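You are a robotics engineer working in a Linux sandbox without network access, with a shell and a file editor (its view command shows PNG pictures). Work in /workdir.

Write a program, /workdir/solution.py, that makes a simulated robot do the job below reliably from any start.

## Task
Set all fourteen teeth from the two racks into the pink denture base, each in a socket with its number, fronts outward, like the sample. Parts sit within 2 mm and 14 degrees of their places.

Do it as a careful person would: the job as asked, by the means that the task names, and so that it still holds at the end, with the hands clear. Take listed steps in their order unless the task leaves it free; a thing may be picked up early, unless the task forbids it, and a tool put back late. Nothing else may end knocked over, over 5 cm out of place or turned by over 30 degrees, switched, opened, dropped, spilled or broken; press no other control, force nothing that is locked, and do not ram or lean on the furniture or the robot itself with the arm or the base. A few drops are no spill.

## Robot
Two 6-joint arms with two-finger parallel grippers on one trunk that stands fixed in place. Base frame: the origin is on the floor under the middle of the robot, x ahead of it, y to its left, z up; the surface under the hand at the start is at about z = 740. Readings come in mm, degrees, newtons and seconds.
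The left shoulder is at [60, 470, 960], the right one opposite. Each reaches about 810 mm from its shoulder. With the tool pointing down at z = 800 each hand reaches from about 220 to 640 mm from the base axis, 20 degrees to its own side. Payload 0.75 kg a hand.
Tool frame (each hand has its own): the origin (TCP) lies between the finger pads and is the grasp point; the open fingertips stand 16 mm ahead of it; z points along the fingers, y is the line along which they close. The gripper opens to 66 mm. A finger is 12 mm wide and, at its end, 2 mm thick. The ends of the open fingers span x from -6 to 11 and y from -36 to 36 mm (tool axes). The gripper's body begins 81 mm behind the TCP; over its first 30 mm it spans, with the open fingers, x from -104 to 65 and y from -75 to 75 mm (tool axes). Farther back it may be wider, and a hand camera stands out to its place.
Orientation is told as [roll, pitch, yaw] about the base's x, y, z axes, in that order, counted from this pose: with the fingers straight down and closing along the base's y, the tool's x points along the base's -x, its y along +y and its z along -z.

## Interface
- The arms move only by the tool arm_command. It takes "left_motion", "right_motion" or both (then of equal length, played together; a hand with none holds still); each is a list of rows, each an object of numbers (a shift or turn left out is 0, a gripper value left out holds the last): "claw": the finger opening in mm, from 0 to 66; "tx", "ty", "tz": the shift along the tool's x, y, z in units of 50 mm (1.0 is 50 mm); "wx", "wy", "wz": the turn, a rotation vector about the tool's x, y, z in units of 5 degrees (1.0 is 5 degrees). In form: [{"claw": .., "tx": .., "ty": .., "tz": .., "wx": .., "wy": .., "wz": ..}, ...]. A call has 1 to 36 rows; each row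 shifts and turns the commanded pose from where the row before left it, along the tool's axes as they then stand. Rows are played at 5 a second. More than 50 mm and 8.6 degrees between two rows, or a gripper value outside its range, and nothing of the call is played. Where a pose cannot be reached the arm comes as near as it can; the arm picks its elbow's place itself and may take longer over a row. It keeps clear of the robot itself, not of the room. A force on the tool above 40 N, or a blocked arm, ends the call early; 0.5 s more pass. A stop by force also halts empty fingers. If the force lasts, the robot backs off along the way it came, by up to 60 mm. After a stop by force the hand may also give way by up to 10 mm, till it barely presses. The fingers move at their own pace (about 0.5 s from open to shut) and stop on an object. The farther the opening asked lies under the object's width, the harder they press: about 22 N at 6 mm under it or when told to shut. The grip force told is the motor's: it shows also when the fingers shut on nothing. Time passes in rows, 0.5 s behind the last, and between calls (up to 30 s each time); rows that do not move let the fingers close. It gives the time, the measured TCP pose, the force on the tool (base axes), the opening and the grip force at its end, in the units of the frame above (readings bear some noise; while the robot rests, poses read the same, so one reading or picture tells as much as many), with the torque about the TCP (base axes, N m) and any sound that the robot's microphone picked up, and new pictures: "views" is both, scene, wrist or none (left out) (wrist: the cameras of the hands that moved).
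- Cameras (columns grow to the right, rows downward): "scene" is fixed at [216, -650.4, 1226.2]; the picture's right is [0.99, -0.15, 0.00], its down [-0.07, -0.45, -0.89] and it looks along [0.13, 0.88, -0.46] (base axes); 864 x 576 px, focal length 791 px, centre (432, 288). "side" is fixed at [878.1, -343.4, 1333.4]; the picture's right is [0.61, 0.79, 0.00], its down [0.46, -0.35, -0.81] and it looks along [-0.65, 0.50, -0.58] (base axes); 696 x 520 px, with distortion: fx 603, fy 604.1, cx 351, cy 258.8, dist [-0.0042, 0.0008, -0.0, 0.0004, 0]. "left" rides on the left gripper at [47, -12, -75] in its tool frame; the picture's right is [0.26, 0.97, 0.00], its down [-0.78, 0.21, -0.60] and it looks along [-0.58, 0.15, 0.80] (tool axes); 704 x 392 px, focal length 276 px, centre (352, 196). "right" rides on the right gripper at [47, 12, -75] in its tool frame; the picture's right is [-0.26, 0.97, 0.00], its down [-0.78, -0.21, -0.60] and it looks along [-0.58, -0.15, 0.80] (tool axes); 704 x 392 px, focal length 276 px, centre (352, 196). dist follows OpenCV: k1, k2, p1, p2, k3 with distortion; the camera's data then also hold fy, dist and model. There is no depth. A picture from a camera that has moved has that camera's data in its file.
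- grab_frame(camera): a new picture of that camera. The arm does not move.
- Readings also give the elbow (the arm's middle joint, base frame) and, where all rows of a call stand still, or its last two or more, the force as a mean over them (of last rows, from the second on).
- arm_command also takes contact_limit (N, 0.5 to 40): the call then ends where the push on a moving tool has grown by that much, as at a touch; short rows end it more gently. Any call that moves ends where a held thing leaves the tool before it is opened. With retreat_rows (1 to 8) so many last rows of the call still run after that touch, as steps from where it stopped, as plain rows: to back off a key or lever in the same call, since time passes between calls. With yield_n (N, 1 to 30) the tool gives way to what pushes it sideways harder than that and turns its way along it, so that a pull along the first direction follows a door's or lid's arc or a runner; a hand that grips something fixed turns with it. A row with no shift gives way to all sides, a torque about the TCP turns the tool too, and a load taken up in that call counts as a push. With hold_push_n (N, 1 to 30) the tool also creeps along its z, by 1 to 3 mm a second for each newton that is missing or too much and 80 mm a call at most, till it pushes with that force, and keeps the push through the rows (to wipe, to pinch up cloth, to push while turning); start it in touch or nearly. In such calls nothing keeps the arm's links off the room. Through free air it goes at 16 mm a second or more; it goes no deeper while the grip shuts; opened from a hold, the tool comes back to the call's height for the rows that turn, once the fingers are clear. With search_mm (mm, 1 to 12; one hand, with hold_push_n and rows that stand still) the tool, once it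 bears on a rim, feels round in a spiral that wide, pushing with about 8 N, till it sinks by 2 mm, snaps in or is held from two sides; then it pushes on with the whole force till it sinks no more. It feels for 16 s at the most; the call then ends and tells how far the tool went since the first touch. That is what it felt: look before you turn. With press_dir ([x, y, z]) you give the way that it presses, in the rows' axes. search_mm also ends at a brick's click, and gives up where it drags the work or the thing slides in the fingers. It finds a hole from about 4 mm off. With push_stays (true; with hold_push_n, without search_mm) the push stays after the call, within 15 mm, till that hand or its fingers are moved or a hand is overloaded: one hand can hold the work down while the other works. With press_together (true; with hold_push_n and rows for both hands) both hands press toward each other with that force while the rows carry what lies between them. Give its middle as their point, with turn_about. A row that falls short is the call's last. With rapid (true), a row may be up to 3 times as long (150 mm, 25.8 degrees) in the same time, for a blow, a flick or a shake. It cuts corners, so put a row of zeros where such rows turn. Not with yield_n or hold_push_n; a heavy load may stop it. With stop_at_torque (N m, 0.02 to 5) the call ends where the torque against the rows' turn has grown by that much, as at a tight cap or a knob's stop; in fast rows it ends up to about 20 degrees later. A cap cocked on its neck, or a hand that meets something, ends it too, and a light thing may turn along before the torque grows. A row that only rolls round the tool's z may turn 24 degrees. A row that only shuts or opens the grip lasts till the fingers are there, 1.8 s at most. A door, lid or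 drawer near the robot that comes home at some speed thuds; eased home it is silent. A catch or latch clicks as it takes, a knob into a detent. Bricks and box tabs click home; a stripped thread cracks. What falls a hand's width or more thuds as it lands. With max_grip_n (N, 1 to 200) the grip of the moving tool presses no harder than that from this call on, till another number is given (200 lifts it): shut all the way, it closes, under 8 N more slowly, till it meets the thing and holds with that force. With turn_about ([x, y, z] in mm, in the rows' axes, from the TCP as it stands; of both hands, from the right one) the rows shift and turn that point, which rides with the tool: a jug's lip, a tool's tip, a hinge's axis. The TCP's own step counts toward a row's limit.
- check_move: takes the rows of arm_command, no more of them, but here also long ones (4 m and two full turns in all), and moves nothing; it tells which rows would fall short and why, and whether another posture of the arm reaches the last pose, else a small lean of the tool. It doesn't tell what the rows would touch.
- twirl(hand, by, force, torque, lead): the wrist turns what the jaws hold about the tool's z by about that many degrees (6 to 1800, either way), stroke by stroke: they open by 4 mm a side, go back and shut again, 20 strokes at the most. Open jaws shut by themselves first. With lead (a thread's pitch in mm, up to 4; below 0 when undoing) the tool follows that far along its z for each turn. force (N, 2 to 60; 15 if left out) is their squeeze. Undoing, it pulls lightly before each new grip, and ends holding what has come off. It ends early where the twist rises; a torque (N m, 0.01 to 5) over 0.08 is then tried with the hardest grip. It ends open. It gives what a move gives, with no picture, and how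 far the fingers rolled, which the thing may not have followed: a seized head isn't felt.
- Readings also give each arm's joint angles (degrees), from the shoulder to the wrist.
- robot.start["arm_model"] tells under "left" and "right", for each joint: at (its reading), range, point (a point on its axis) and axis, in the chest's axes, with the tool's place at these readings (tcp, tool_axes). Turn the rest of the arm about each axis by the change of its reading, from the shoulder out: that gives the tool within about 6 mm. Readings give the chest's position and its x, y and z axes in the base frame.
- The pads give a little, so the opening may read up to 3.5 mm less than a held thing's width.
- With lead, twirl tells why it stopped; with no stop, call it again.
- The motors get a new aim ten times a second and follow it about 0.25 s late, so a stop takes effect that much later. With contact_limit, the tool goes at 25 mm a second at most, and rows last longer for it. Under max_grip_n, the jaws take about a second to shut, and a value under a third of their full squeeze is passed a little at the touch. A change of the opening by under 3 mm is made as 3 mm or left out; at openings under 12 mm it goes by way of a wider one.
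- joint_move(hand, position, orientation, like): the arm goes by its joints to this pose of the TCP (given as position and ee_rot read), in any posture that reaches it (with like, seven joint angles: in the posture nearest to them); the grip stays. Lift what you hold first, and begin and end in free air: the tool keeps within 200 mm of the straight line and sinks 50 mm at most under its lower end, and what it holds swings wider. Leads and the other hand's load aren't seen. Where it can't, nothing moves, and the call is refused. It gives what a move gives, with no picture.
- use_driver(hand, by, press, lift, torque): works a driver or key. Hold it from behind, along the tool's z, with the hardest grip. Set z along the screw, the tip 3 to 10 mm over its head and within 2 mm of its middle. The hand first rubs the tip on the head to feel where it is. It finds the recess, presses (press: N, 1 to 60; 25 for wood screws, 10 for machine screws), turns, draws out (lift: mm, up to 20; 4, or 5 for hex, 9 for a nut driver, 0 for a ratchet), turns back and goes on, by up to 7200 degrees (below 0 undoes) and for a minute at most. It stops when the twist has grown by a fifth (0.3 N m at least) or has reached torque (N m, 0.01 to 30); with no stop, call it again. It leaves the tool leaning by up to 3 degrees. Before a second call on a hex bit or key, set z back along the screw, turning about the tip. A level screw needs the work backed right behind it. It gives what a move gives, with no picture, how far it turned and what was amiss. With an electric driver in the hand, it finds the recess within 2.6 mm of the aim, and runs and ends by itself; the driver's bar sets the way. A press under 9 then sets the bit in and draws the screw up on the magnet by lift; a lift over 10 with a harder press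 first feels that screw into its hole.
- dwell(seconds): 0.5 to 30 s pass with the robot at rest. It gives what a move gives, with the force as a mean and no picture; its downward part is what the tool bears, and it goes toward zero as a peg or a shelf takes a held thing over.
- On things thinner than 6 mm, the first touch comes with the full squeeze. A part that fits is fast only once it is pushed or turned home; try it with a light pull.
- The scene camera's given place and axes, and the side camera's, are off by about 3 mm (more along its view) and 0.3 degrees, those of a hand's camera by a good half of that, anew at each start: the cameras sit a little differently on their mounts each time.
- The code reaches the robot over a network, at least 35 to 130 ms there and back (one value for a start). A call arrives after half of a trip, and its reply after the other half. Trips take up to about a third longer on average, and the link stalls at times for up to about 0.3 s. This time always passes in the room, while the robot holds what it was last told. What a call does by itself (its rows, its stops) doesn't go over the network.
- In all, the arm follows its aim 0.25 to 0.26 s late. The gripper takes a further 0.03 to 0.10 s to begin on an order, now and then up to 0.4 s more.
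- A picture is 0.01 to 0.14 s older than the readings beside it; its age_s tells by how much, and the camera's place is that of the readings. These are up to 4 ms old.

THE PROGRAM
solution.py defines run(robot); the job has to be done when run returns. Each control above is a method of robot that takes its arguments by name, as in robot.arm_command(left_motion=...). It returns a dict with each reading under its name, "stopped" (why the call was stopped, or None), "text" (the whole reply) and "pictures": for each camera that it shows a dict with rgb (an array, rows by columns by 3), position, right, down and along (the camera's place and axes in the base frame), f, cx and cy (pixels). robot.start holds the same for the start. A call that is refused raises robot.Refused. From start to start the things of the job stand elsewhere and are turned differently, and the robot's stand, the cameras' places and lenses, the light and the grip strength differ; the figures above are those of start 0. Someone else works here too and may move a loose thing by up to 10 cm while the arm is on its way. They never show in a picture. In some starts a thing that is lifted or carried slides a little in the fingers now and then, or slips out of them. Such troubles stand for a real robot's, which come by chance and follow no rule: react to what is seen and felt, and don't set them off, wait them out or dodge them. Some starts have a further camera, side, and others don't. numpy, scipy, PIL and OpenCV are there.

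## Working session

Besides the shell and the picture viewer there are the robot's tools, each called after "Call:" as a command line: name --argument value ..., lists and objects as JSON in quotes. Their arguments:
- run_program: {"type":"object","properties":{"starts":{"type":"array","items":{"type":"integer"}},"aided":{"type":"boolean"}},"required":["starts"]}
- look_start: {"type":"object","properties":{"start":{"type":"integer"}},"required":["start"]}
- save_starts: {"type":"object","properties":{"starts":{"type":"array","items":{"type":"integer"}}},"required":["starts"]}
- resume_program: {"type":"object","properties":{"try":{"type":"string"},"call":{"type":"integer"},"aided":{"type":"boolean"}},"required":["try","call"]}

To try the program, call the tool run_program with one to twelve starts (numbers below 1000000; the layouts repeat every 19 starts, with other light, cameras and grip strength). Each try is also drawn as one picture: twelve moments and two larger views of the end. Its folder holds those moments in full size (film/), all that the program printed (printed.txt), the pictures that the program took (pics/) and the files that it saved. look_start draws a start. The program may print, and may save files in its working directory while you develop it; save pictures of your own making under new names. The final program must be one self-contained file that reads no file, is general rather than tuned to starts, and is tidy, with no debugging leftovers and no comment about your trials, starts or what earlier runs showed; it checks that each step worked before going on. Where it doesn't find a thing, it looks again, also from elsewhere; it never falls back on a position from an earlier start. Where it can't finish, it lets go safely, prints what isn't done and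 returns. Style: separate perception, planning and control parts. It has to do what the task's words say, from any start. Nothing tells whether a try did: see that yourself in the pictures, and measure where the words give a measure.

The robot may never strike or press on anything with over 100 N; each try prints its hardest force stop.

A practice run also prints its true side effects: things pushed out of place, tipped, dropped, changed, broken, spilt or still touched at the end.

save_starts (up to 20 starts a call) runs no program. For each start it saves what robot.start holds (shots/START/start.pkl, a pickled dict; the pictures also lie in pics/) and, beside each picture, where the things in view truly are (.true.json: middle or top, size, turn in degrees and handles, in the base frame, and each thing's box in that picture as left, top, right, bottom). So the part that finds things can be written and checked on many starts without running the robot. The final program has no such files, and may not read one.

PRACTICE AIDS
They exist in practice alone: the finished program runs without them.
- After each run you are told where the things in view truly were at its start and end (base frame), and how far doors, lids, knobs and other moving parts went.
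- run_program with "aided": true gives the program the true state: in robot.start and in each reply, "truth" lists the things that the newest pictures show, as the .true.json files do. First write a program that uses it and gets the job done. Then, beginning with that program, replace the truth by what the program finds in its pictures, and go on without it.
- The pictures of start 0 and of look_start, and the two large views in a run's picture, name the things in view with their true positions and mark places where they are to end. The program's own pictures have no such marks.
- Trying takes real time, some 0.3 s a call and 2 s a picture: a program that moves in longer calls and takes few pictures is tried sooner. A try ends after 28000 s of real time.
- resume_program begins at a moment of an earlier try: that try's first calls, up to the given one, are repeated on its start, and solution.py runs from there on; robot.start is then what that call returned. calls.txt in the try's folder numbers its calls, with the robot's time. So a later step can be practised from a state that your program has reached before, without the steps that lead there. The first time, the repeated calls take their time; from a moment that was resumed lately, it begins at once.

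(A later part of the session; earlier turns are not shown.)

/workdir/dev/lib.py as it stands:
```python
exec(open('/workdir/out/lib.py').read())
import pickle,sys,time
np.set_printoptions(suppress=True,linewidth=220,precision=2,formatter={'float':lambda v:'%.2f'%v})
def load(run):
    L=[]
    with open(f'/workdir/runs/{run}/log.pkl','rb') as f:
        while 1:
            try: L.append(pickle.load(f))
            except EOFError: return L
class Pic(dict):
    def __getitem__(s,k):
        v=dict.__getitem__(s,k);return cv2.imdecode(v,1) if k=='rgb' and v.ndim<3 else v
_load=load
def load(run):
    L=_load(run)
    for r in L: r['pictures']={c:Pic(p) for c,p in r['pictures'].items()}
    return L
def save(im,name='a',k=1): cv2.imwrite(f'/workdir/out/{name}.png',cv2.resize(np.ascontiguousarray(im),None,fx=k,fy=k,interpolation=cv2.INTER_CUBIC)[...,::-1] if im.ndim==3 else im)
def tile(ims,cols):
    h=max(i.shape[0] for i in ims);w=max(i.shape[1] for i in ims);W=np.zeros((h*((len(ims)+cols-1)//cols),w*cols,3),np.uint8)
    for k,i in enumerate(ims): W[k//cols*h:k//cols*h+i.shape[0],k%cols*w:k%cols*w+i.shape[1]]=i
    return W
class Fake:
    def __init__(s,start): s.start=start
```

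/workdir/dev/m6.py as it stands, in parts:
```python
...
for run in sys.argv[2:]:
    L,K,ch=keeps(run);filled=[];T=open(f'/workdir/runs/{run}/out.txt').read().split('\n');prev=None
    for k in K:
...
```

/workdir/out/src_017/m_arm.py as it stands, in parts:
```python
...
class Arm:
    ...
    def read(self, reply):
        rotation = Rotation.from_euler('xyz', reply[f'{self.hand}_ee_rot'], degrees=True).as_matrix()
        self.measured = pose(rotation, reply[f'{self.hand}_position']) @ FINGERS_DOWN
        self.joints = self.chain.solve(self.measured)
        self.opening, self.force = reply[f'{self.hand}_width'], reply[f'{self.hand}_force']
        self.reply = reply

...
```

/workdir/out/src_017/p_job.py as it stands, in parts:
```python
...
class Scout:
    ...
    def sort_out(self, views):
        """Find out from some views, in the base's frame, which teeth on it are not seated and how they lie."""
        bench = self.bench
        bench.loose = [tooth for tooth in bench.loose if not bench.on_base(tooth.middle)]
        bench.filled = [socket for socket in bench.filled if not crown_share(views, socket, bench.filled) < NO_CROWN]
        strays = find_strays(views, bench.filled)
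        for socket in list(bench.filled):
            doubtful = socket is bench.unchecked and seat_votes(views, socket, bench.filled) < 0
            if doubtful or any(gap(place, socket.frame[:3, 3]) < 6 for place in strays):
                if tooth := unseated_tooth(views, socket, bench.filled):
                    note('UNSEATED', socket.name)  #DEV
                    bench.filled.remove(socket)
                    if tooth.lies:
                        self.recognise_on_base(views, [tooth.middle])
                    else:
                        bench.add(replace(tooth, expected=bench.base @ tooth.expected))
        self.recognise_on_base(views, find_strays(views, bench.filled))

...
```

```bash
cd /workdir; cat src/f_seat.py; cat src/b_parts.py
```

```text
# ======================================================================================
# Perception: the teeth in the base
# ======================================================================================

NO_CROWN = 0.15     # a socket is empty if less than this share of its crown's place looks like ivory


def crowns_in(sockets, base=np.eye(4)):
    return [(SEATED_SHAPES[socket.kind], base @ socket.seat) for socket in sockets]


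def crown_share(views, socket, filled):
    """How much ivory most of some views, in the base's frame, show where a socket's crown would be."""
    shares, others = [], crowns_in(other for other in filled if other is not socket)
    for view in views:
        core = morphed(cv2.MORPH_ERODE, silhouettes(view, crowns_in([socket])), 2) > grown(silhouettes(view, others), 1)
        core &= ~view.finger_mask
        red, green, _ = view.colour[core].T + 0.04
        if core.sum() >= 15:
            shares.append(np.mean(view.yellowness[core] - 0.2 * np.log(red / green) > 0.035))
    return sorted(shares)[len(shares) // 3] if shares else np.nan


def overhang(view, socket, filled):
    """How many square millimetres of the gum round a socket's crown a view, in the base's frame, shows covered by ivory."""
    scale = view.scale_at(carry(socket.seat, CROWN))
    ring = grown(silhouettes(view, crowns_in([socket])), round(4 * scale)) > grown(silhouettes(view, crowns_in(filled)), round(scale))
    return np.sum(ring & ivory_on_gum(view)) / scale ** 2


def crown_rise(view, socket, filled):
    """How far above its place a view, in the base's frame, shows the top of a crown; None if it cannot tell."""
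    shape, teeth = SHAPES[socket.kind], seated_teeth(filled)
    spots, faces, rays = crown_outline(shape, socket.seat, view.camera[:3, 3], 12, 0.15)
    top = ((faces * unit(UP - rays * rays[:, 2:])).sum(1) > 0.6) & (rays[:, 2] > -0.9)
    top &= view.shows(spots) & view.shows(spots + 3 * UP)
    top[top] = ~(blocked(teeth, (spots + faces)[top], rays[top]) | blocked(teeth, (spots + faces)[top], -rays[top]))
    if top.sum() < 4:
        return None
    rises = np.arange(-3.5, 6.1, 0.25)
    pixels = view.project(spots[top][:, None] + rises[:, None] * UP)
    red, green, blue = (np.log(sample(layer, pixels) + 0.05).mean(0) for layer in np.moveaxis(view.colour, -1, 0))
    profile = np.stack([green / 4, green - blue, (red - green) / 2], -1)
    return rises[length(ndimage.gaussian_filter1d(profile, 2, axis=0, order=1, mode='nearest')).argmax()]


def seat_votes(views, socket, filled):
    """How much some views, in the base's frame, speak for a crown being right down in its socket."""
    rises = [crown_rise(view, socket, filled) for view in views]
    return (sum(1 if -1 <= rise <= 2.5 else -1.5 for rise in rises if rise is not None)
            - 9 * any(overhang(view, socket, filled) > 6 for view in views))


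def unseated_tooth(views, socket, filled):
    """The match of a socket's tooth if some views, in the base's frame, clearly show it out of its seat."""
    others = Surroundings(crowns_in(other for other in filled if other is not socket), np.eye(4))
    patches = Patches(views, hull(shift(0, 0, 4) @ socket.seat, 5), others, slack=1.5)
    seated = Match(SHAPES[socket.kind], shift(0, 0, 0.5) @ socket.seat, shift(*CROWN), (0.5, 0.5, 0.6, 3, 3, 3))
    rivals = [replace(seated, expected=shift(0, 0, rise) @ socket.seat, spread=(1.5, 1.5, 1.5, 12, 12, 20)) for rise in (3.5, 6.5)]
    rivals += [lying(seated.shape, socket.frame[:3, 3] + 3 * UP, direction, roll, 90) for direction in range(0, 360, 30) for roll in (0, 90)]
    best = patches.contest([seated, *(replace(rival, handicap=1.25) for rival in rivals)], 0)[0]
    note('seat fit', socket.name, carry(best.frame, CROWN) - carry(socket.seat, CROWN), 'tilt %.0f u %.2f' % (tilt_of(best.frame), patches.unexplained(best)))  #DEV
    return best if not socket.holds(best.frame) and patches.unexplained(best) < 0.4 else None


def stray_spots(view, filled, on_plate):
    """The pixels at the middles of ivory things on the base, other than its seated teeth; the view is in its frame.

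    The plate round the gum is nearly the colour of a tooth, so spots on it mean little.
    """
    ring = carry(turn('z', np.arange(0, 360, 5)), (BASE_RADIUS - 5, 0, -PALATE_DEPTH))
    rounds = (GUM_LINE[:, None] + carry(turn('z', np.arange(0, 360, 45)), (GUM_WIDTH / 2 - 1.5, 0, -1))).reshape(-1, 3)
    outline = np.vstack([ring, ring + 14 * UP] if on_plate else [rounds, rounds - 7 * UP])
    within = np.zeros(view.rgb.shape[:2], np.uint8)
    cv2.fillConvexPoly(within, cv2.convexHull(view.project(outline).astype(np.int32)), 1)
    if not on_plate:
        within &= closed(view.pink, round(7 * view.scale_at(np.zeros(3))))
    plate = np.median(sample(view.yellowness, view.project(ring[view.shows(ring)])))
    red, green, _ = np.moveaxis(cv2.GaussianBlur(view.colour, (0, 0), 0.8), -1, 0)
    ivory = (view.yellowness > max(plate, 0.06) + 0.03) & (green > 0.17) & (red < 1.25 * green) & ~view.finger_mask
    ivory &= within > grown(silhouettes(view, crowns_in(filled)), 2)
    return blobs(opened(ivory, 2), 12 * view.scale_at(np.zeros(3)) ** 2)[0]


def find_strays(views, filled, on_plate=False):
    """Where some views, in the base's frame, show teeth on the base that are not seated."""
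    sightings, places = [(view, stray_spots(view, filled, on_plate)) for view in views], []
    for view, pixels in sightings:
        for guess in view.on_level(pixels, 0):
            place, _ = locate_spot(sightings, guess)
            if place is not None and abs(place[2]) < 16 and all(length(place - other) > 8 for other in places):
                places.append(place)
    return places


# ======================================================================================
# Shapes of the parts
# ======================================================================================

TABLE_Z = 740.0
RIM_Z = TABLE_Z + 64.5      # the level of the sockets' rims
BASE_RADIUS = 50.0
PALATE_DEPTH = 9.5          # below the rims; the plate round the gum is lower still
RACK_Z = TABLE_Z + 13
SOCKET_DEPTH = 7.4
ROOT_LENGTH = 8.0
CROWN = np.array([0.0, 0.0, 12.0])      # the middle of a crown, from the tip of its root

# One side of the arch, sockets 1 to 7, in the base's frame (origin level with the rims,
# front toward -y): x, y, yaw, depth, width at the front and at the back, kind of tooth.
SOCKET_TABLE = (
    (4.36, -23.98, 11.8, 5.66, 6.45, 3.73, 'central incisor'),
    (11.60, -21.02, 33.0, 4.99, 5.01, 2.95, 'lateral incisor'),
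    (17.04, -16.00, 51.1, 6.22, 5.55, 3.45, 'canine'),
    (21.05, -9.55, 63.5, 6.83, 4.31, 4.31, 'premolar'),
    (23.89, -2.76, 70.9, 6.83, 4.31, 4.31, 'premolar'),
    (26.12, 5.82, 79.5, 8.05, 7.10, 7.10, 'molar'),
    (27.36, 16.11, 85.6, 8.05, 7.10, 7.10, 'molar'),
)
GUM_WIDTH = 13.5
GUM_END = (27.5, 23.0)

# One finger, in the tool's frame with y counted from its gripping edge: three corners of the
# tip, then the same three edges further back.
FINGER = np.array([[9.21, 0.0, 15.71], [9.21, 1.54, 15.71], [-0.68, 0.0, 15.71],
                   [14.62, 2.31, -10.0], [14.62, 11.98, -10.0], [-9.48, 2.31, -10.0]])
FINGERTIP = np.array([4.3, 0.0, 15.7])      # the middle between the two tips
GRIP_POINT = FINGERTIP - (0, 0, 1.5)
WIDE_OPEN = 66.0
EMPTY = 0.7         # fingers that shut to within this of what was asked hold nothing
PINCH = 2.2         # asked to shut this much under a tooth's width, the fingers hold it gently
PAD_GIVE = 1.2      # by how much the opening reads less than a held tooth's width


def finger_corners(opening, side):
    return (FINGER + [0, opening / 2, 0]) * [1, side, 1]


def outline_fingers():
    """Points all over the outside of the shut fingers, and the side that each is on."""
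    heights = np.array([15.7, 13, 10, 6, 0, -10, -20, -33, -46, -62])
    sections = [np.interp(-heights, (-15.7, 10, 20, 46, 62), limits) for limits in
                ((-0.7, -9.5, -14, -24, -24), (9.2, 14.6, 18, 26, 26), (0, 2.3, 3, 5, 5), (1.5, 12, 18, 32, 36))]
    rows = np.array([(x, side * y, z, 0, side, 0) for z, low, high, inner, outer in zip(heights, *sections)
                     for x in np.linspace(low, high, 7) for y in (inner, outer) for side in (1, -1)])
    return rows[:, :3], rows[:, 3:]


FINGER_POINTS, FINGER_SIDES = outline_fingers()
# Points on the undersides of the rest of the gripper: its rail, its camera, and the box at its back.
BODY_POINTS = np.array([(x, y, -68) for x in (-30, -10, 10, 30) for y in np.linspace(-76, 76, 9)]
                       + [(x, y, z) for x, z in ((42, -70), (54, -63), (65, -73), (-55, -110), (-80, -108), (-104, -103))
                          for y in (-23, 0, 23)], float)


def finger_points(opening):
    return FINGER_POINTS + np.asarray(opening)[..., None, None] / 2 * FINGER_SIDES


@dataclass(eq=False)
class Socket:
    name: str
    kind: str
    frame: np.ndarray       # in the base's frame, like the tooth's but level with the rim
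    rim: np.ndarray         # four corners, anticlockwise, in the base's frame

    @property
    def seat(self):
        """The pose of a seated tooth in the base's frame."""
        return self.frame @ shift(0, 0, -SOCKET_DEPTH)

    def holds(self, frame):
        """Whether a tooth that is seen in some pose in the base's frame is seated here."""
        return length(carry(frame, CROWN) - carry(self.seat, CROWN) - 0.5 * UP) < 2.2 and tilt_of(frame) < 25


def make_sockets():
    """The sockets in their order along the arch."""
    sockets = []
    for side, label in ((-1, 'left'), (1, 'right')):
        for number, (x, y, yaw, depth, front, back, kind) in list(enumerate(SOCKET_TABLE, 1))[::side]:
            frame = standing(side * x, y, 0, side * yaw)
            rim = np.array([[-front, -depth, 0], [front, -depth, 0], [back, depth, 0], [-back, depth, 0]]) / 2
            sockets.append(Socket(f'{number} {label}', kind, frame, carry(frame, rim)))
    return sockets


SOCKETS = make_sockets()
GUM_LINE = np.array([(-GUM_END[0], GUM_END[1], 0), *(socket.frame[:3, 3] for socket in SOCKETS), (*GUM_END, 0)])
```

```bash
cd /workdir; awk '{n=substr($1,2)+0; if (n>=321 && n<=362) print}' runs/017_start31/out.txt | cut -c1-190; grep 'seats\|inspected' runs/017_start31/out.txt | tail -16 | cut -c1-150
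```

```text
#321 t691 sight 0.90 0.51 [-0.1 0.0 0.0 0.0 0.0 0.2]
#321 t691 seats 2 4 left 2 []
#321 t691 inspected | TRUE premola d[-1.7 2.5 -0.1] yaw -116 tilt 0
#321 t691 ----- premolar [560.4 -250.4 747.8] for 4 right right lean 34 skew 0  w 8.2
#323 t696 confirm u 0.08 [-0.0 -0.2 0.0 0.0 0.0 -0.8]
#329 t704 settled [0.0 0.4 0.2]
#330 t704 confirm u 0.07 [-0.1 -0.1 0.0 0.0 0.0 -0.3]
#331 t705 gripped 7.3 7.0 7.0
#332 t706 in hand u 0.06 [0.1 -0.1 0.2 1.5 -0.7 -0.5] tip [-0.1 -0.4 0.3] w 7.3 tilt 1 | TRUE premola d[0.3 3.9 0.6] yaw -42 tilt 0
#333 t709 in hand u 0.05 [0.1 -0.0 -0.1 0.8 -0.1 0.6] tip [0.1 -0.0 -0.1] w 7.3 tilt 15 | TRUE premola d[-1.9 3.0 0.2] yaw 38 tilt 15
#333 t709 sight 0.91 0.55 [-0.1 0.2 0.0 0.0 0.0 -0.1]
#333 t709 free 0.00
#335 t713 sight 0.90 0.43 [0.4 -0.1 0.0 0.0 -0.0 -0.1]
#345 t726   sink 10.5 10.5 F-1.8
#346 t726   sink 4.4 4.5 F3.0
#347 t728   sink 2.4 1.5 F3.2
#348 t728   sink 1.5 -0.9 F3.3
#349 t729   sink 0.6 -2.4 F3.8
#349 t729 sunk [0.4 0.8 4.5] -> [-0.4 -0.5 -5.4] room 8.2 8.2 7.3 aim [0.0 0.0 0.0]
#349 t729 letting go [-0.4 -0.5 -5.4]
#352 STOP stopped in row 3 (right hand): the held thing left the tool; the commanded pose is now the measured one []
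#352 t732 TROUBLE the right arm stopped: stopped in row 3 (right hand): the held thing left the tool; the commanded pose is now the measured one
#357 t743 sight 0.87 0.25 [-0.5 0.1 0.0 0.0 0.0 -0.0]
#358 t746 sight 0.89 0.44 [0.7 -0.1 0.0 0.0 0.0 0.5]
#358 t746 seats 2 4 right -0.5 [('4 right', '0.70')]
#359 t749 sight 0.87 0.41 [-0.6 0.0 0.0 -0.0 -0.0 -1.0]
#359 t749 seats 3 4 right 0.5 []
#360 t751 sight 0.88 0.50 [0.3 -0.1 0.0 0.0 -0.0 0.5]
#360 t751 seats 4 4 right -1.0 [('3 left', '0.63')]
#361 t754 sight 0.89 0.41 [-0.0 -0.1 0.0 0.0 0.0 -0.0]
#361 t754 seats 5 4 right -2.5 [('3 left', '0.63'), ('4 right', '0.70')]
#361 t754 seat fit 4 right [-0.0 0.7 0.3] tilt 15 u 0.42
#361 t754 inspected | TRUE premola d[5.1 5.4 -0.1] yaw 18 tilt 5
#361 t754 ----- lateral incisor [407.8 -37.0 748.5] for 2 right right lean 28 skew 0  w 5.4
#475 t981 seats 4 3 right -2.0 []
#476 t983 seats 5 3 right -2.0 []
#476 t983 inspected | TRUE canine d[-2.5 1.6 0.9] yaw -2 tilt 0
#504 t1037 seats 2 1 right 1 []
#505 t1041 seats 3 1 right 2 []
#505 t1041 inspected | TRUE central d[-2.6 1.9 0.9] yaw -44 tilt 0
#527 t1074 seats 2 1 left 1 []
#528 t1077 seats 3 1 left 2 []
#528 t1077 inspected | TRUE central d[-2.3 2.2 0.9] yaw -65 tilt 0
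#559 t1126 seats 2 2 left 1 []
#560 t1128 seats 3 2 left 2 []
#560 t1128 inspected | TRUE lateral d[-2.5 3.0 -0.1] yaw -86 tilt 0
#591 t1176 seats 2 7 left 2 []
#591 t1176 inspected | TRUE molar d[-2.4 2.2 -0.1] yaw -139 tilt 0
#647 t1274 seats 4 6 left 4 []
#647 t1274 inspected | TRUE molar d[-2.4 3.5 -0.1] yaw -131 tilt 0
```

```bash
cd /workdir; awk '{n=substr($1,2)+0; if (n>=416 && n<=500) print}' runs/017_start21/out.txt | cut -c1-190
```

```text
#416 t842 sight 0.89 0.32 [-0.2 0.4 0.0 0.0 -0.0 -0.1]
#416 t842 seats 4 3 left 1.5 []
#416 t842 inspected | TRUE canine d[2.4 2.4 0.9] yaw 34 tilt 0
#416 t842 ----- premolar [350.7 -163.2 747.8] for 4 left right lean 15 skew 0  w 8.2
#420 t851 confirm u 0.09 [-0.1 -0.7 -0.0 0.0 0.0 0.1]
#424 t856 settled [0.6 0.1 0.2]
#425 t856 confirm u 0.12 [-0.0 0.3 0.0 0.0 0.0 -1.3]
#426 t857 gripped 7.0 7.0 7.0
#427 t859 in hand u 0.05 [0.1 0.0 0.1 -0.5 0.0 -1.4] tip [0.0 -0.1 0.2] w 7.0 tilt 0 | TRUE premola d[3.6 3.3 0.4] yaw 111 tilt 1
#428 t862 in hand u 0.07 [-0.1 -0.0 -0.0 -1.0 0.3 -0.5] tip [-0.0 0.1 -0.1] w 7.0 tilt 15 | TRUE premola d[2.0 2.9 -0.7] yaw -13 tilt 15
#428 t862 sight 0.93 0.22 [0.4 -0.7 0.0 -0.0 -0.0 0.1]
#428 t862 free 0.00
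#430 t866 sight 0.92 0.39 [-0.6 0.4 0.0 -0.0 0.0 -0.1]
#432 t869   sink 8.9 8.9 F0.1
#433 t870   sink 3.1 2.9 F2.8
#434 t871   sink 1.3 -0.1 F3.1
#435 t872   sink 0.1 -1.4 F3.6
#435 t872 sunk [0.3 0.8 2.9] -> [-0.2 -0.2 -5.9] room 9.4 9.4 7.0 aim [0.0 0.0 0.0]
#435 t872 letting go [-0.2 -0.2 -5.9]
#441 t882 sight 0.87 0.44 [0.3 -0.2 0.0 0.0 0.0 0.0]
#442 t885 sight 0.91 0.32 [0.1 0.2 0.0 -0.0 0.0 0.0]
#442 t885 seats 2 4 left 2 []
#442 t885 inspected | TRUE premola d[1.9 2.5 -0.1] yaw 21 tilt 0
#442 t885 ----- premolar [485.8 40.2 747.8] for 5 left left lean 28 skew 15  w 8.3
#444 t889 confirm u 0.11 [-0.3 0.1 -0.0 0.0 0.0 0.8]
#447 t893 settled [-0.5 0.3 -0.1]
#448 t893 confirm u 0.11 [0.2 0.1 -0.0 0.0 0.0 2.3]
#449 t894 gripped 6.7 7.1 7.1
#450 t896 in hand u 0.09 [0.1 0.0 0.0 -0.4 0.3 0.4] tip [0.1 0.1 0.0] w 6.7 tilt 1 | TRUE premola d[1.9 3.1 -0.4] yaw -129 tilt 1
#451 t900 slid? u 0.13 0.13 [-0.1 0.1 -0.1 1.6 -0.0 -0.5]
#451 t900 in hand u 0.13 [0.0 0.0 0.0 1.8 0.0 0.0] tip [-0.0 -0.2 0.0] w 6.7 tilt 28 | TRUE premola d[2.0 2.4 -0.5] yaw 35 tilt 28
#451 t900 sight 0.91 0.21 [-0.6 0.6 -0.0 0.0 -0.0 -0.0]
#451 t900 free 0.00
#453 t905 sight 0.86 0.15 [0.5 -0.1 0.0 0.0 -0.0 0.0]
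#457 t910   sink 9.0 9.0 F-0.5
#458 t911   sink 3.2 3.0 F2.7
#459 t912   sink 1.9 -0.0 F3.7
#460 t913   sink 1.2 -2.0 F6.1
#461 t914   sink 1.0 -3.2 F8.4
#461 t914 sunk [0.3 -0.6 3.2] -> [0.0 0.7 -4.7] room 5.2 5.2 7.0 aim [0.0 0.0 0.0]
#461 t914 letting go [0.0 0.7 -4.7]
#465 t919 sight 0.86 0.32 [-0.1 -0.1 0.0 0.0 -0.0 -0.1]
#466 t921 sight 0.86 0.41 [-0.0 -0.4 0.0 0.0 0.0 0.1]
#466 t921 seats 2 5 left 1 [('4 left', '0.00')]
#467 t924 sight 0.87 0.28 [0.1 -0.1 0.0 0.0 -0.0 0.0]
#467 t924 seats 3 5 left 1 [('4 left', '0.00')]
#468 t929 sight 0.88 0.33 [0.5 -0.7 0.0 0.0 0.0 -1.4]
#468 t929 seats 4 5 left 2 [('4 left', '0.00')]
#469 t932 sight 0.88 0.31 [-0.3 1.4 0.0 -0.0 0.0 1.4]
#469 t932 seats 5 5 left 3 [('4 left', '0.00')]
#469 t932 STRAY premolar [375.7 55.9 798.4] yaw 75 tilt 89 u 0.27 lead 1.66 | TRUE premola d[2.3 2.1 -0.4] yaw 0 tilt 89
#469 t932 inspected | TRUE premola d[2.4 2.6 -0.1] yaw 13 tilt 0
#469 t932 ----- premolar [375.7 55.9 798.4] for 4 left left lean -47 skew 2  w 8.2
#471 t963 confirm u 0.48 [0.9 -1.7 0.0 0.0 0.0 -0.1]
#474 t968   sink 6.7 6.7 F0.7
#475 t969   sink 6.6 0.7 F12.1
#475 t969 settled [1.5 -1.6 6.1]
#475 t969 TROUBLE the fingers could not be brought round the premolar
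#479 t975 ----- premolar [376.5 54.2 798.4] for 4 left left lean 53 skew 2  w 8.2
#481 t981 confirm u 0.20 [0.1 1.4 -0.0 0.0 0.0 0.1]
#494 t998   sink 8.0 8.0 F2.7
#495 t999   sink 7.9 2.0 F13.7
#495 t999 settled [1.6 -2.1 7.4]
#495 t999 TROUBLE the fingers could not be brought round the premolar
#499 t1005 ----- premolar [376.7 55.7 798.4] for 4 left left lean 53 skew 10  w 8.2
```

```bash
cd /workdir; cat dev/k3.py; cat dev/m4.py; cat dev/h3.py; cat dev/h6.py; cat dev/kv.py
```

```text
# overlay of seated model on inspection views: k3 RUN n
exec(open('/workdir/dev/kv.py').read())
S={s.name:s for s in SOCKETS}
L,K,ch=keeps(sys.argv[1]);ims=[]
for k in K:
    if k['tag']=='inspect' and k['n'] in map(int,sys.argv[2:]):
        for lv,b in zip(k['v'],k['bases']):
            v=lv().from_frame(b);c=v.project(np.array([0,-2,0.]));w,h,z=105,80,4
            im=crop(v,c,2*w//2*1+60,h+50,3,str(v.n));W,H=w+60,h+50
            o=im.copy()
            for s in SOCKETS:
                p=(v.project(carry(s.seat,SHAPES[s.kind].surface[SHAPES[s.kind].surface[:,2]>8]))-c+[(W-1)/2,(H-1)/2]+.5)*3-.5
                cv2.polylines(o,[cv2.convexHull(np.round(p).astype(np.int32))],True,(0,255,255) if s.name in k['filled'] else (0,0,255),1)
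            ims.append(o)
save(tile(ims,3))
exec(open('/workdir/dev/kv.py').read())
L,K,ch=keeps(sys.argv[1]);a,b=map(int,sys.argv[2:4]);S={s.name:s for s in SOCKETS};s=S[sys.argv[4]];ims=[]
for k in K:
    if a<=k['n']<=b and k['tag'] in('hover','deep','inspect','hand'):
        for i,lv in enumerate(k['v']):
            v=lv()
            if k['tag']=='hand': c=carry(v.tool,FINGERTIP)
            else: c=carry((k['bases'][i] if 'bases' in k else k['base'])@s.seat,CROWN)
            ims.append(crop(v,v.project(c),90,90,4,'%s %d'%(k['tag'],v.n)))
save(tile(ims,4))
exec(open('/workdir/dev/kv.py').read())
L=load(sys.argv[1]);ims=[]
for n in map(int,sys.argv[2:]):
    for c,p in L[n]['pictures'].items():
        im=np.ascontiguousarray(p['rgb']);im=np.clip(im*(200/np.percentile(im,90)),0,255).astype(np.uint8);cv2.putText(im,str(n),(4,14),0,.5,(0,255,0),1);ims.append(im)
save(tile(ims,2))
exec(open('/workdir/dev/kv.py').read())
L,K,ch=keeps(sys.argv[1]);a,b=map(int,sys.argv[2:4]);cal={}
for k in K:
    for d in k.get('views',[]):
        if k['n']<=b or d['hand'] not in cal: c=Calibration(ch[d['hand']],d['cal'][1]);c.values=d['cal'][0];cal[d['hand']]=c
for n in range(a,b+1):
    r=L[n];h='left' if 'left_motion' in r['kw'] else 'right' if 'right_motion' in r['kw'] else None
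    if not h: print(n,r['call']);continue
    rows=r['kw'][h+'_motion'];j=ch[h].solve(measured(r,h));T=cal[h].tool(j);low=carry(T,finger_points(r[h+'_width']))[:,2].min();body=carry(T,BODY_POINTS)[:,2].min()
    print(n,h[0],len(rows),'mm',np.array([50*length([x['tx'],x['ty'],x['tz']]) for x in rows[:4]]).round(1),rows[0].get('claw',''),'tip',carry(T,FINGERTIP).round(1),'low %.1f body %.0f w %.1f'%(low,body,r[h+'_width']),'F',np.array(r[h+'_force']).round(),(r['stopped'] or '')[60:80])
exec(open('/workdir/dev/lib.py').read())
def keeps(run):
    L=load(run);st=L[0];K=[]
    with open(f'/workdir/runs/{run}/keep.pkl','rb') as f:
        while 1:
            try: K.append(pickle.load(f))
            except EOFError: break
    ch={h:Chain(st['arm_model'][h],np.array(st['chest position'])) for h in('left','right')}
    class LV:
        def __init__(s,d): s.d=d
        def __call__(s):
            d=s.d;c=Calibration(ch[d['hand']],d['cal'][1]);c.values=d['cal'][0];v=View(L[d['n']]['pictures'][d['hand']],c,d['joints'],d['opening']);v.n=d['n'];return v
    for k in K:
        k['v']=[LV(d) for d in k.get('views',[])]
        if k.get('tooth'): k['m']=Match(**dict(k['tooth'],shape=SHAPES[k['tooth']['shape']]))
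    return L,K,ch
def measured(r,h): return pose(Rotation.from_euler('xyz',r[h+'_ee_rot'],degrees=True).as_matrix(),r[h+'_position'])@FINGERS_DOWN
def crop(v,c,w=60,h=60,k=3,text=''):
    im=cv2.getRectSubPix(np.clip(v.colour*190,0,255).astype(np.uint8),(w,h),(float(c[0]),float(c[1])));im=cv2.resize(im,None,fx=k,fy=k,interpolation=cv2.INTER_CUBIC)
    cv2.putText(im,text,(2,10),0,.38,(0,255,0),1);return im
def rgb(im): return np.clip(im@np.linalg.inv(Patches.CHANNELS)*190,0,255).astype(np.uint8)
def picture(P,m,k=3,text=''):
    cast=P.cast(m.shape,m.frame,m.offsets);terms=P.draw(m.shape,m.frame,cast);light,tint,mis,_,_=P.illuminate(terms);t,r=P.layers(terms,light);D=t*tint+r;out=[]
    for i,v in enumerate(P.views):
        a=cv2.resize(rgb(P.image[i]),None,fx=k,fy=k,interpolation=cv2.INTER_CUBIC);b=cv2.resize(rgb(D[i]*P.usable[i][...,None]),None,fx=k,fy=k,interpolation=cv2.INTER_CUBIC)
        c=cv2.resize(terms[i,...,0],None,fx=k,fy=k,interpolation=cv2.INTER_CUBIC)>.5;e=c&~(cv2.erode(c.astype(np.uint8),np.ones((3,3)))>0);o=a.copy();o[e]=(0,255,255)
        out.append(np.hstack([o,b]))
    im=np.hstack(out);cv2.putText(im,text,(2,10),0,.38,(0,255,0),1);return im
```

```bash
cd /workdir; export OMP_NUM_THREADS=1; python3 dev/m4.py 017_start31 335 362 "4 right"; cp out/a.png out/b.png; python3 dev/h6.py 017_start31 345 356; python3 dev/m4.py 017_start21 452 470 "4 left"; python3 dev/h6.py 017_start21 456 465
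```

```text
345 r 3 mm [1.70 0.00 1.50]  tip [519.10 -9.30 820.10] low 817.3 body 859 w 7.3 F [-0.00 -2.00 -2.00] 
346 r 2 mm [22.20 0.00]  tip [518.10 -10.10 813.90] low 811.2 body 854 w 7.3 F [-6.00 -8.00 3.00] 
347 r 2 mm [3.00 0.00]  tip [518.00 -10.60 811.90] low 809.2 body 852 w 7.3 F [-1.00 -2.00 3.00] 
348 r 2 mm [2.40 0.00]  tip [518.20 -10.50 811.00] low 808.3 body 851 w 7.3 F [-3.00 -3.00 3.00] 
349 r 2 mm [1.50 0.00]  tip [518.30 -10.50 810.10] low 807.4 body 850 w 7.3 F [-6.00 -9.00 4.00] 
350 grab_frame
351 r 2 mm [19.30 0.00] 11.3 tip [518.10 -10.10 807.80] low 805.0 body 848 w 13.2 F [8.00 10.00 -1.00] 
352 r 6 mm [21.80 6.50 6.50 6.50]  tip [516.90 -9.80 823.90] low 821.2 body 864 w 11.6 F [2.00 2.00 0.00]  the commanded pose 
353 r 2 mm [22.40 0.00] 11.3 tip [517.50 -9.00 825.10] low 822.3 body 865 w 11.6 F [-1.00 -0.00 -5.00] 
354 r 6 mm [28.80 10.00 10.00 10.00]  tip [519.30 -5.50 881.10] low 878.1 body 918 w 11.6 F [0.00 1.00 -1.00] 
355 r 15 mm [31.40 23.20 36.80 47.80]  tip [337.70 -424.30 966.30] low 966.2 body 1044 w 11.6 F [-4.00 0.00 -0.00] 
356 joint_move
456 l 3 mm [1.40 0.00 1.20]  tip [371.90 35.50 818.80] low 816.5 body 865 w 6.7 F [1.00 -4.00 -1.00] 
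457 l 3 mm [0.80 0.00 0.60]  tip [371.60 36.10 818.30] low 816.0 body 865 w 6.7 F [3.00 -5.00 -0.00] 
458 l 2 mm [20.30 0.00]  tip [371.10 37.30 812.60] low 810.2 body 859 w 7.0 F [-2.00 3.00 3.00] 
459 l 2 mm [3.10 0.00]  tip [371.40 37.20 811.30] low 808.9 body 857 w 7.0 F [-3.00 6.00 4.00] 
460 l 2 mm [2.00 0.00]  tip [371.30 37.40 810.60] low 808.2 body 856 w 7.0 F [-2.00 6.00 6.00] 
461 l 2 mm [1.30 0.00]  tip [371.30 37.30 810.40] low 808.0 body 856 w 7.0 F [0.00 0.00 8.00] 
462 grab_frame
463 l 2 mm [18.30 0.00] 11.0 tip [370.70 36.80 808.50] low 806.0 body 854 w 11.2 F [0.00 -1.00 -1.00] 
464 l 6 mm [19.30 6.50 6.50 6.50]  tip [370.60 37.40 834.90] low 832.5 body 881 w 11.2 F [-1.00 2.00 -1.00] 
465 l 5 mm [18.30 12.00 9.80 0.00] 66.0 tip [360.10 56.70 835.90] low 833.3 body 879 w 66.1 F [1.00 1.00 0.00] 
```

View /workdir/out/b.png

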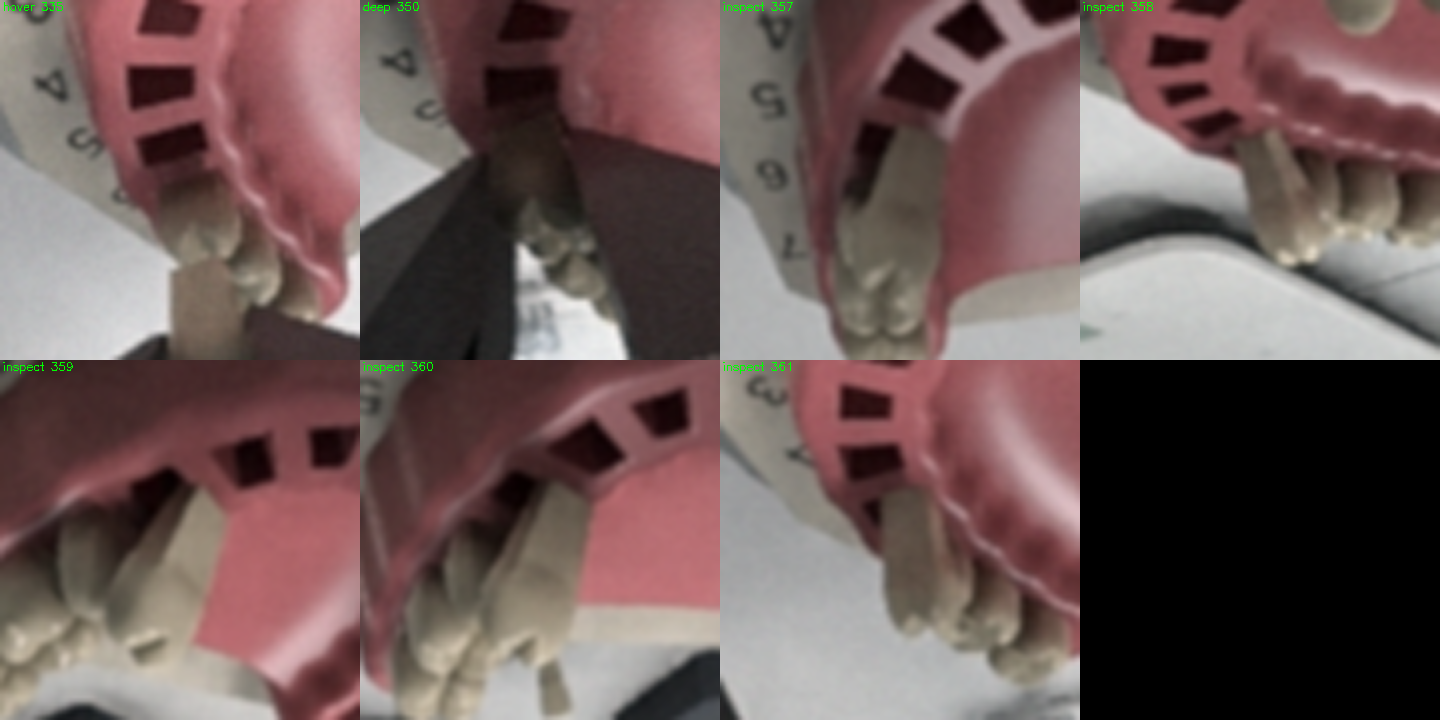

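View /workdir/out/a.png

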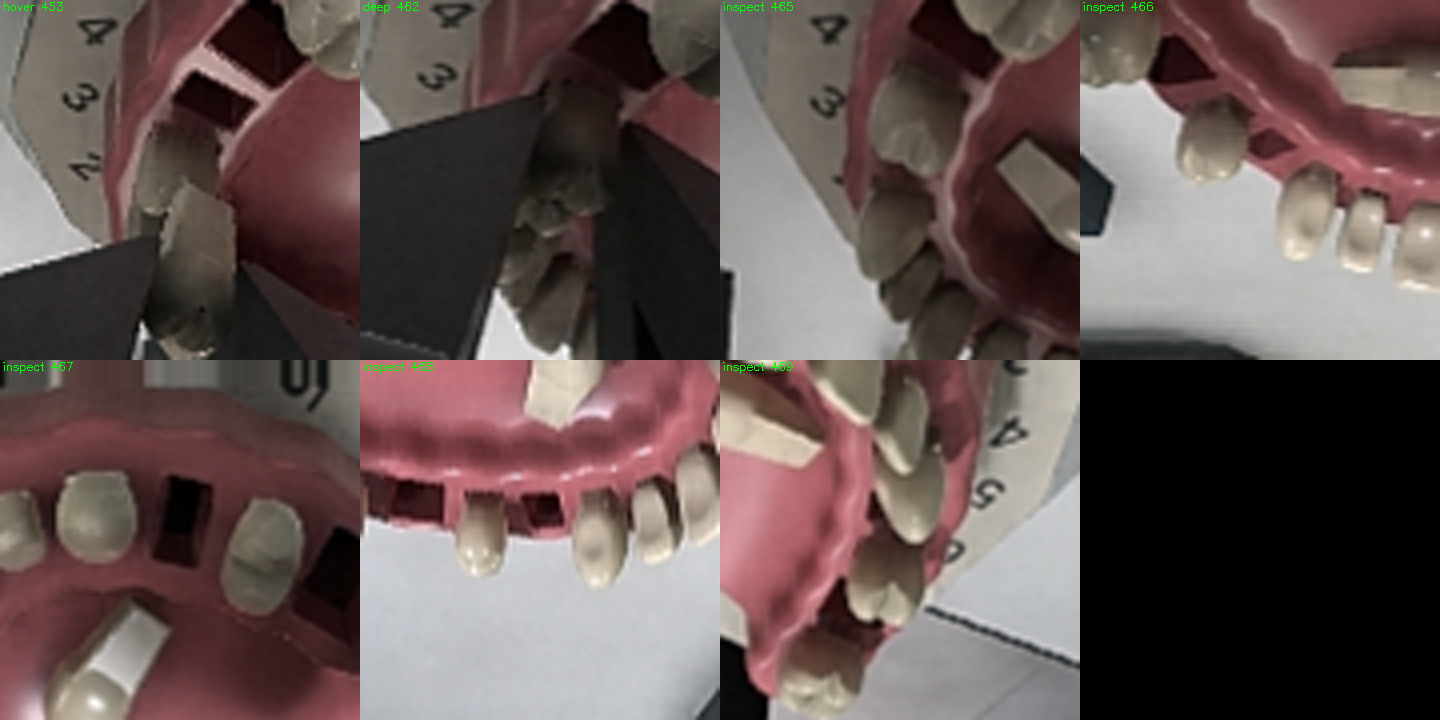

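```bash
cd /workdir; export OMP_NUM_THREADS=1; cat > dev/p1.py <<'E'
# release statistics
exec(open('/workdir/dev/kv.py').read())
import re,glob
def rawlog(run):
    L=[]
    with open(f'/workdir/runs/{run}/log.pkl','rb') as f:
        while 1:
            try: d=pickle.load(f);d.pop('pictures',None);L.append(d)
            except EOFError: break
    return L
rows=[]
for run in sys.argv[1:]:
    L=rawlog(run);txt=open(f'runs/{run}/out.txt').read().split('\n');last=''
    for i,l in enumerate(txt):
        if '-----' in l: last=l[l.index('for '):]
        if ' sunk ' in l: sunk=l[l.index('->'):l.index('aim')]
        if 'letting go' in l:
            n=int(l.split()[0][1:]);h='left' if 'left_motion' in L[n]['kw'] else 'right'
            a,b,c=L[n],L[n+2],L[n+3]
            if h+'_motion' not in b['kw']: continue
            asked=b['kw'][h+'_motion'][0].get('claw',0)
            drop=a[h+'_position'][2]-b[h+'_position'][2]
            bad=[x for x in txt[i:i+22] if 'STRAY' in x or 'UNSEATED' in x or 'seat fit' in x]
            rows.append((drop,b[h+'_width']-asked,c[h+'_width']-asked,bool(c['stopped'])))
            if c['stopped'] or b[h+'_width']-asked>0.8 or bad: print(run,n,last,sunk,'drop %.1f w+ %.1f %.1f'%rows[-1][:3],'STOP'*bool(c['stopped']),np.round(a[h+'_force']),np.round(b[h+'_force']),'BAD'*bool(bad))
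R=np.array(rows,float);print(len(R),'drop pct',np.percentile(R[:,0],[10,50,75,90,99]),'w+',np.percentile(R[:,1],[1,10,50,90,99]),'stops',R[:,3].sum())
E
python3 dev/p1.py $(ls runs | grep '^01[4-7]') | cut -c1-220
```

```text
Traceback (most recent call last):
  File "/workdir/dev/p1.py", line 16, in <module>
    if ' sunk ' in l: sunk=l[l.index('->'):l.index('aim')]
                                           ~~~~~~~^^^^^^^
ValueError: substring not found
```

```bash
cd /workdir; export OMP_NUM_THREADS=1; awk '{n=substr($1,2)+0; if (n>=620 && n<=664) print}' runs/017_start21/out.txt | cut -c1-150; python3 dev/h6.py 017_start21 625 641; python3 dev/h3.py 017_start21 467 626 646 468
```

```text
#620 t1316   sink 7.5 1.5 F13.6
#620 t1316 settled [1.4 0.2 7.0]
#620 t1316 TROUBLE the fingers could not be brought round the premolar
#624 t1322 ----- premolar [377.6 54.7 798.6] for 4 left left lean 85 skew 2  w 8.2
#626 t1329 confirm u 0.44 [1.2 -0.4 -0.0 0.0 0.0 -0.4]
#639 t1344   sink 10.3 10.3 F4.4
#640 t1345   sink 10.0 4.3 F12.4
#640 t1345 settled [0.1 -4.3 9.5]
#640 t1345 TROUBLE the fingers could not be brought round the premolar
#644 t1352 ----- premolar [378.8 54.3 798.6] for 4 left left lean -85 skew 2  w 8.2
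#646 t1358 confirm u 0.14 [0.9 0.4 0.0 0.0 0.0 -0.4]
#659 t1374   sink 9.8 9.8 F3.3
#660 t1375   sink 9.7 3.8 F14.4
#660 t1375 settled [2.2 -2.1 9.2]
#660 t1375 TROUBLE the fingers could not be brought round the premolar
#664 t1382 ----- premolar [379.7 54.7 798.6] for 4 left left lean 110 skew 10  w 8.2
625 l 13 mm [13.30 20.20 33.20 43.70] 16.202509756321383 tip [377.20 59.60 837.30] low 837.3 body 916 w 16.5 F [-2.00 1.00 -1.00] 
626 l 5 mm [28.60 8.40 8.40 0.00]  tip [377.40 58.90 808.50] low 808.4 body 887 w 16.5 F [0.00 -2.00 -1.00] 
627 l 4 mm [18.80 3.90 0.00 11.80]  tip [379.20 54.30 805.40] low 805.4 body 884 w 15.4 F [4.00 -6.00 9.00] 
628 l 3 mm [15.20 0.00 14.70]  tip [378.80 54.40 805.60] low 805.5 body 885 w 16.2 F [0.00 -2.00 4.00] 
629 l 3 mm [15.50 0.00 15.00]  tip [378.80 54.50 805.60] low 805.5 body 885 w 16.2 F [0.00 -1.00 3.00] 
630 l 3 mm [15.00 0.00 15.00]  tip [378.80 54.50 805.60] low 805.5 body 885 w 16.2 F [-2.00 -2.00 4.00] 
631 l 3 mm [15.20 0.00 15.00]  tip [379.00 54.70 805.70] low 805.5 body 885 w 16.2 F [-4.00 1.00 2.00] 
632 l 3 mm [15.30 0.00 15.00]  tip [379.20 55.30 805.80] low 805.6 body 885 w 16.0 F [-3.00 3.00 4.00] 
633 l 3 mm [14.70 0.00 14.70]  tip [379.30 54.40 805.80] low 805.6 body 885 w 16.0 F [1.00 -4.00 6.00] 
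634 l 3 mm [15.00 0.00 15.00]  tip [379.20 55.60 805.70] low 805.4 body 884 w 16.0 F [-4.00 2.00 4.00] 
635 l 3 mm [14.70 0.00 14.70]  tip [379.20 55.40 805.70] low 805.4 body 884 w 16.0 F [1.00 -4.00 5.00] 
636 l 3 mm [14.60 0.00 14.70]  tip [379.60 54.80 805.90] low 805.6 body 885 w 16.0 F [1.00 -4.00 6.00] 
637 l 3 mm [15.00 0.00 15.00]  tip [379.20 55.70 805.90] low 805.5 body 884 w 16.0 F [-6.00 4.00 2.00] 
638 l 3 mm [14.80 0.00 14.70]  tip [379.30 55.60 805.90] low 805.5 body 884 w 16.0 F [-5.00 4.00 3.00] 
639 l 3 mm [14.60 0.00 14.70]  tip [379.20 55.20 806.00] low 805.6 body 885 w 16.0 F [-2.00 -2.00 4.00] 
640 l 2 mm [15.90 0.00]  tip [379.30 54.60 805.70] low 805.3 body 884 w 16.2 F [-5.00 6.00 12.00] 
641 l 2 mm [20.60 0.00] 16.202509756321383 tip [379.60 53.60 806.00] low 805.6 body 885 w 16.2 F [1.00 -2.00 3.00] 
```

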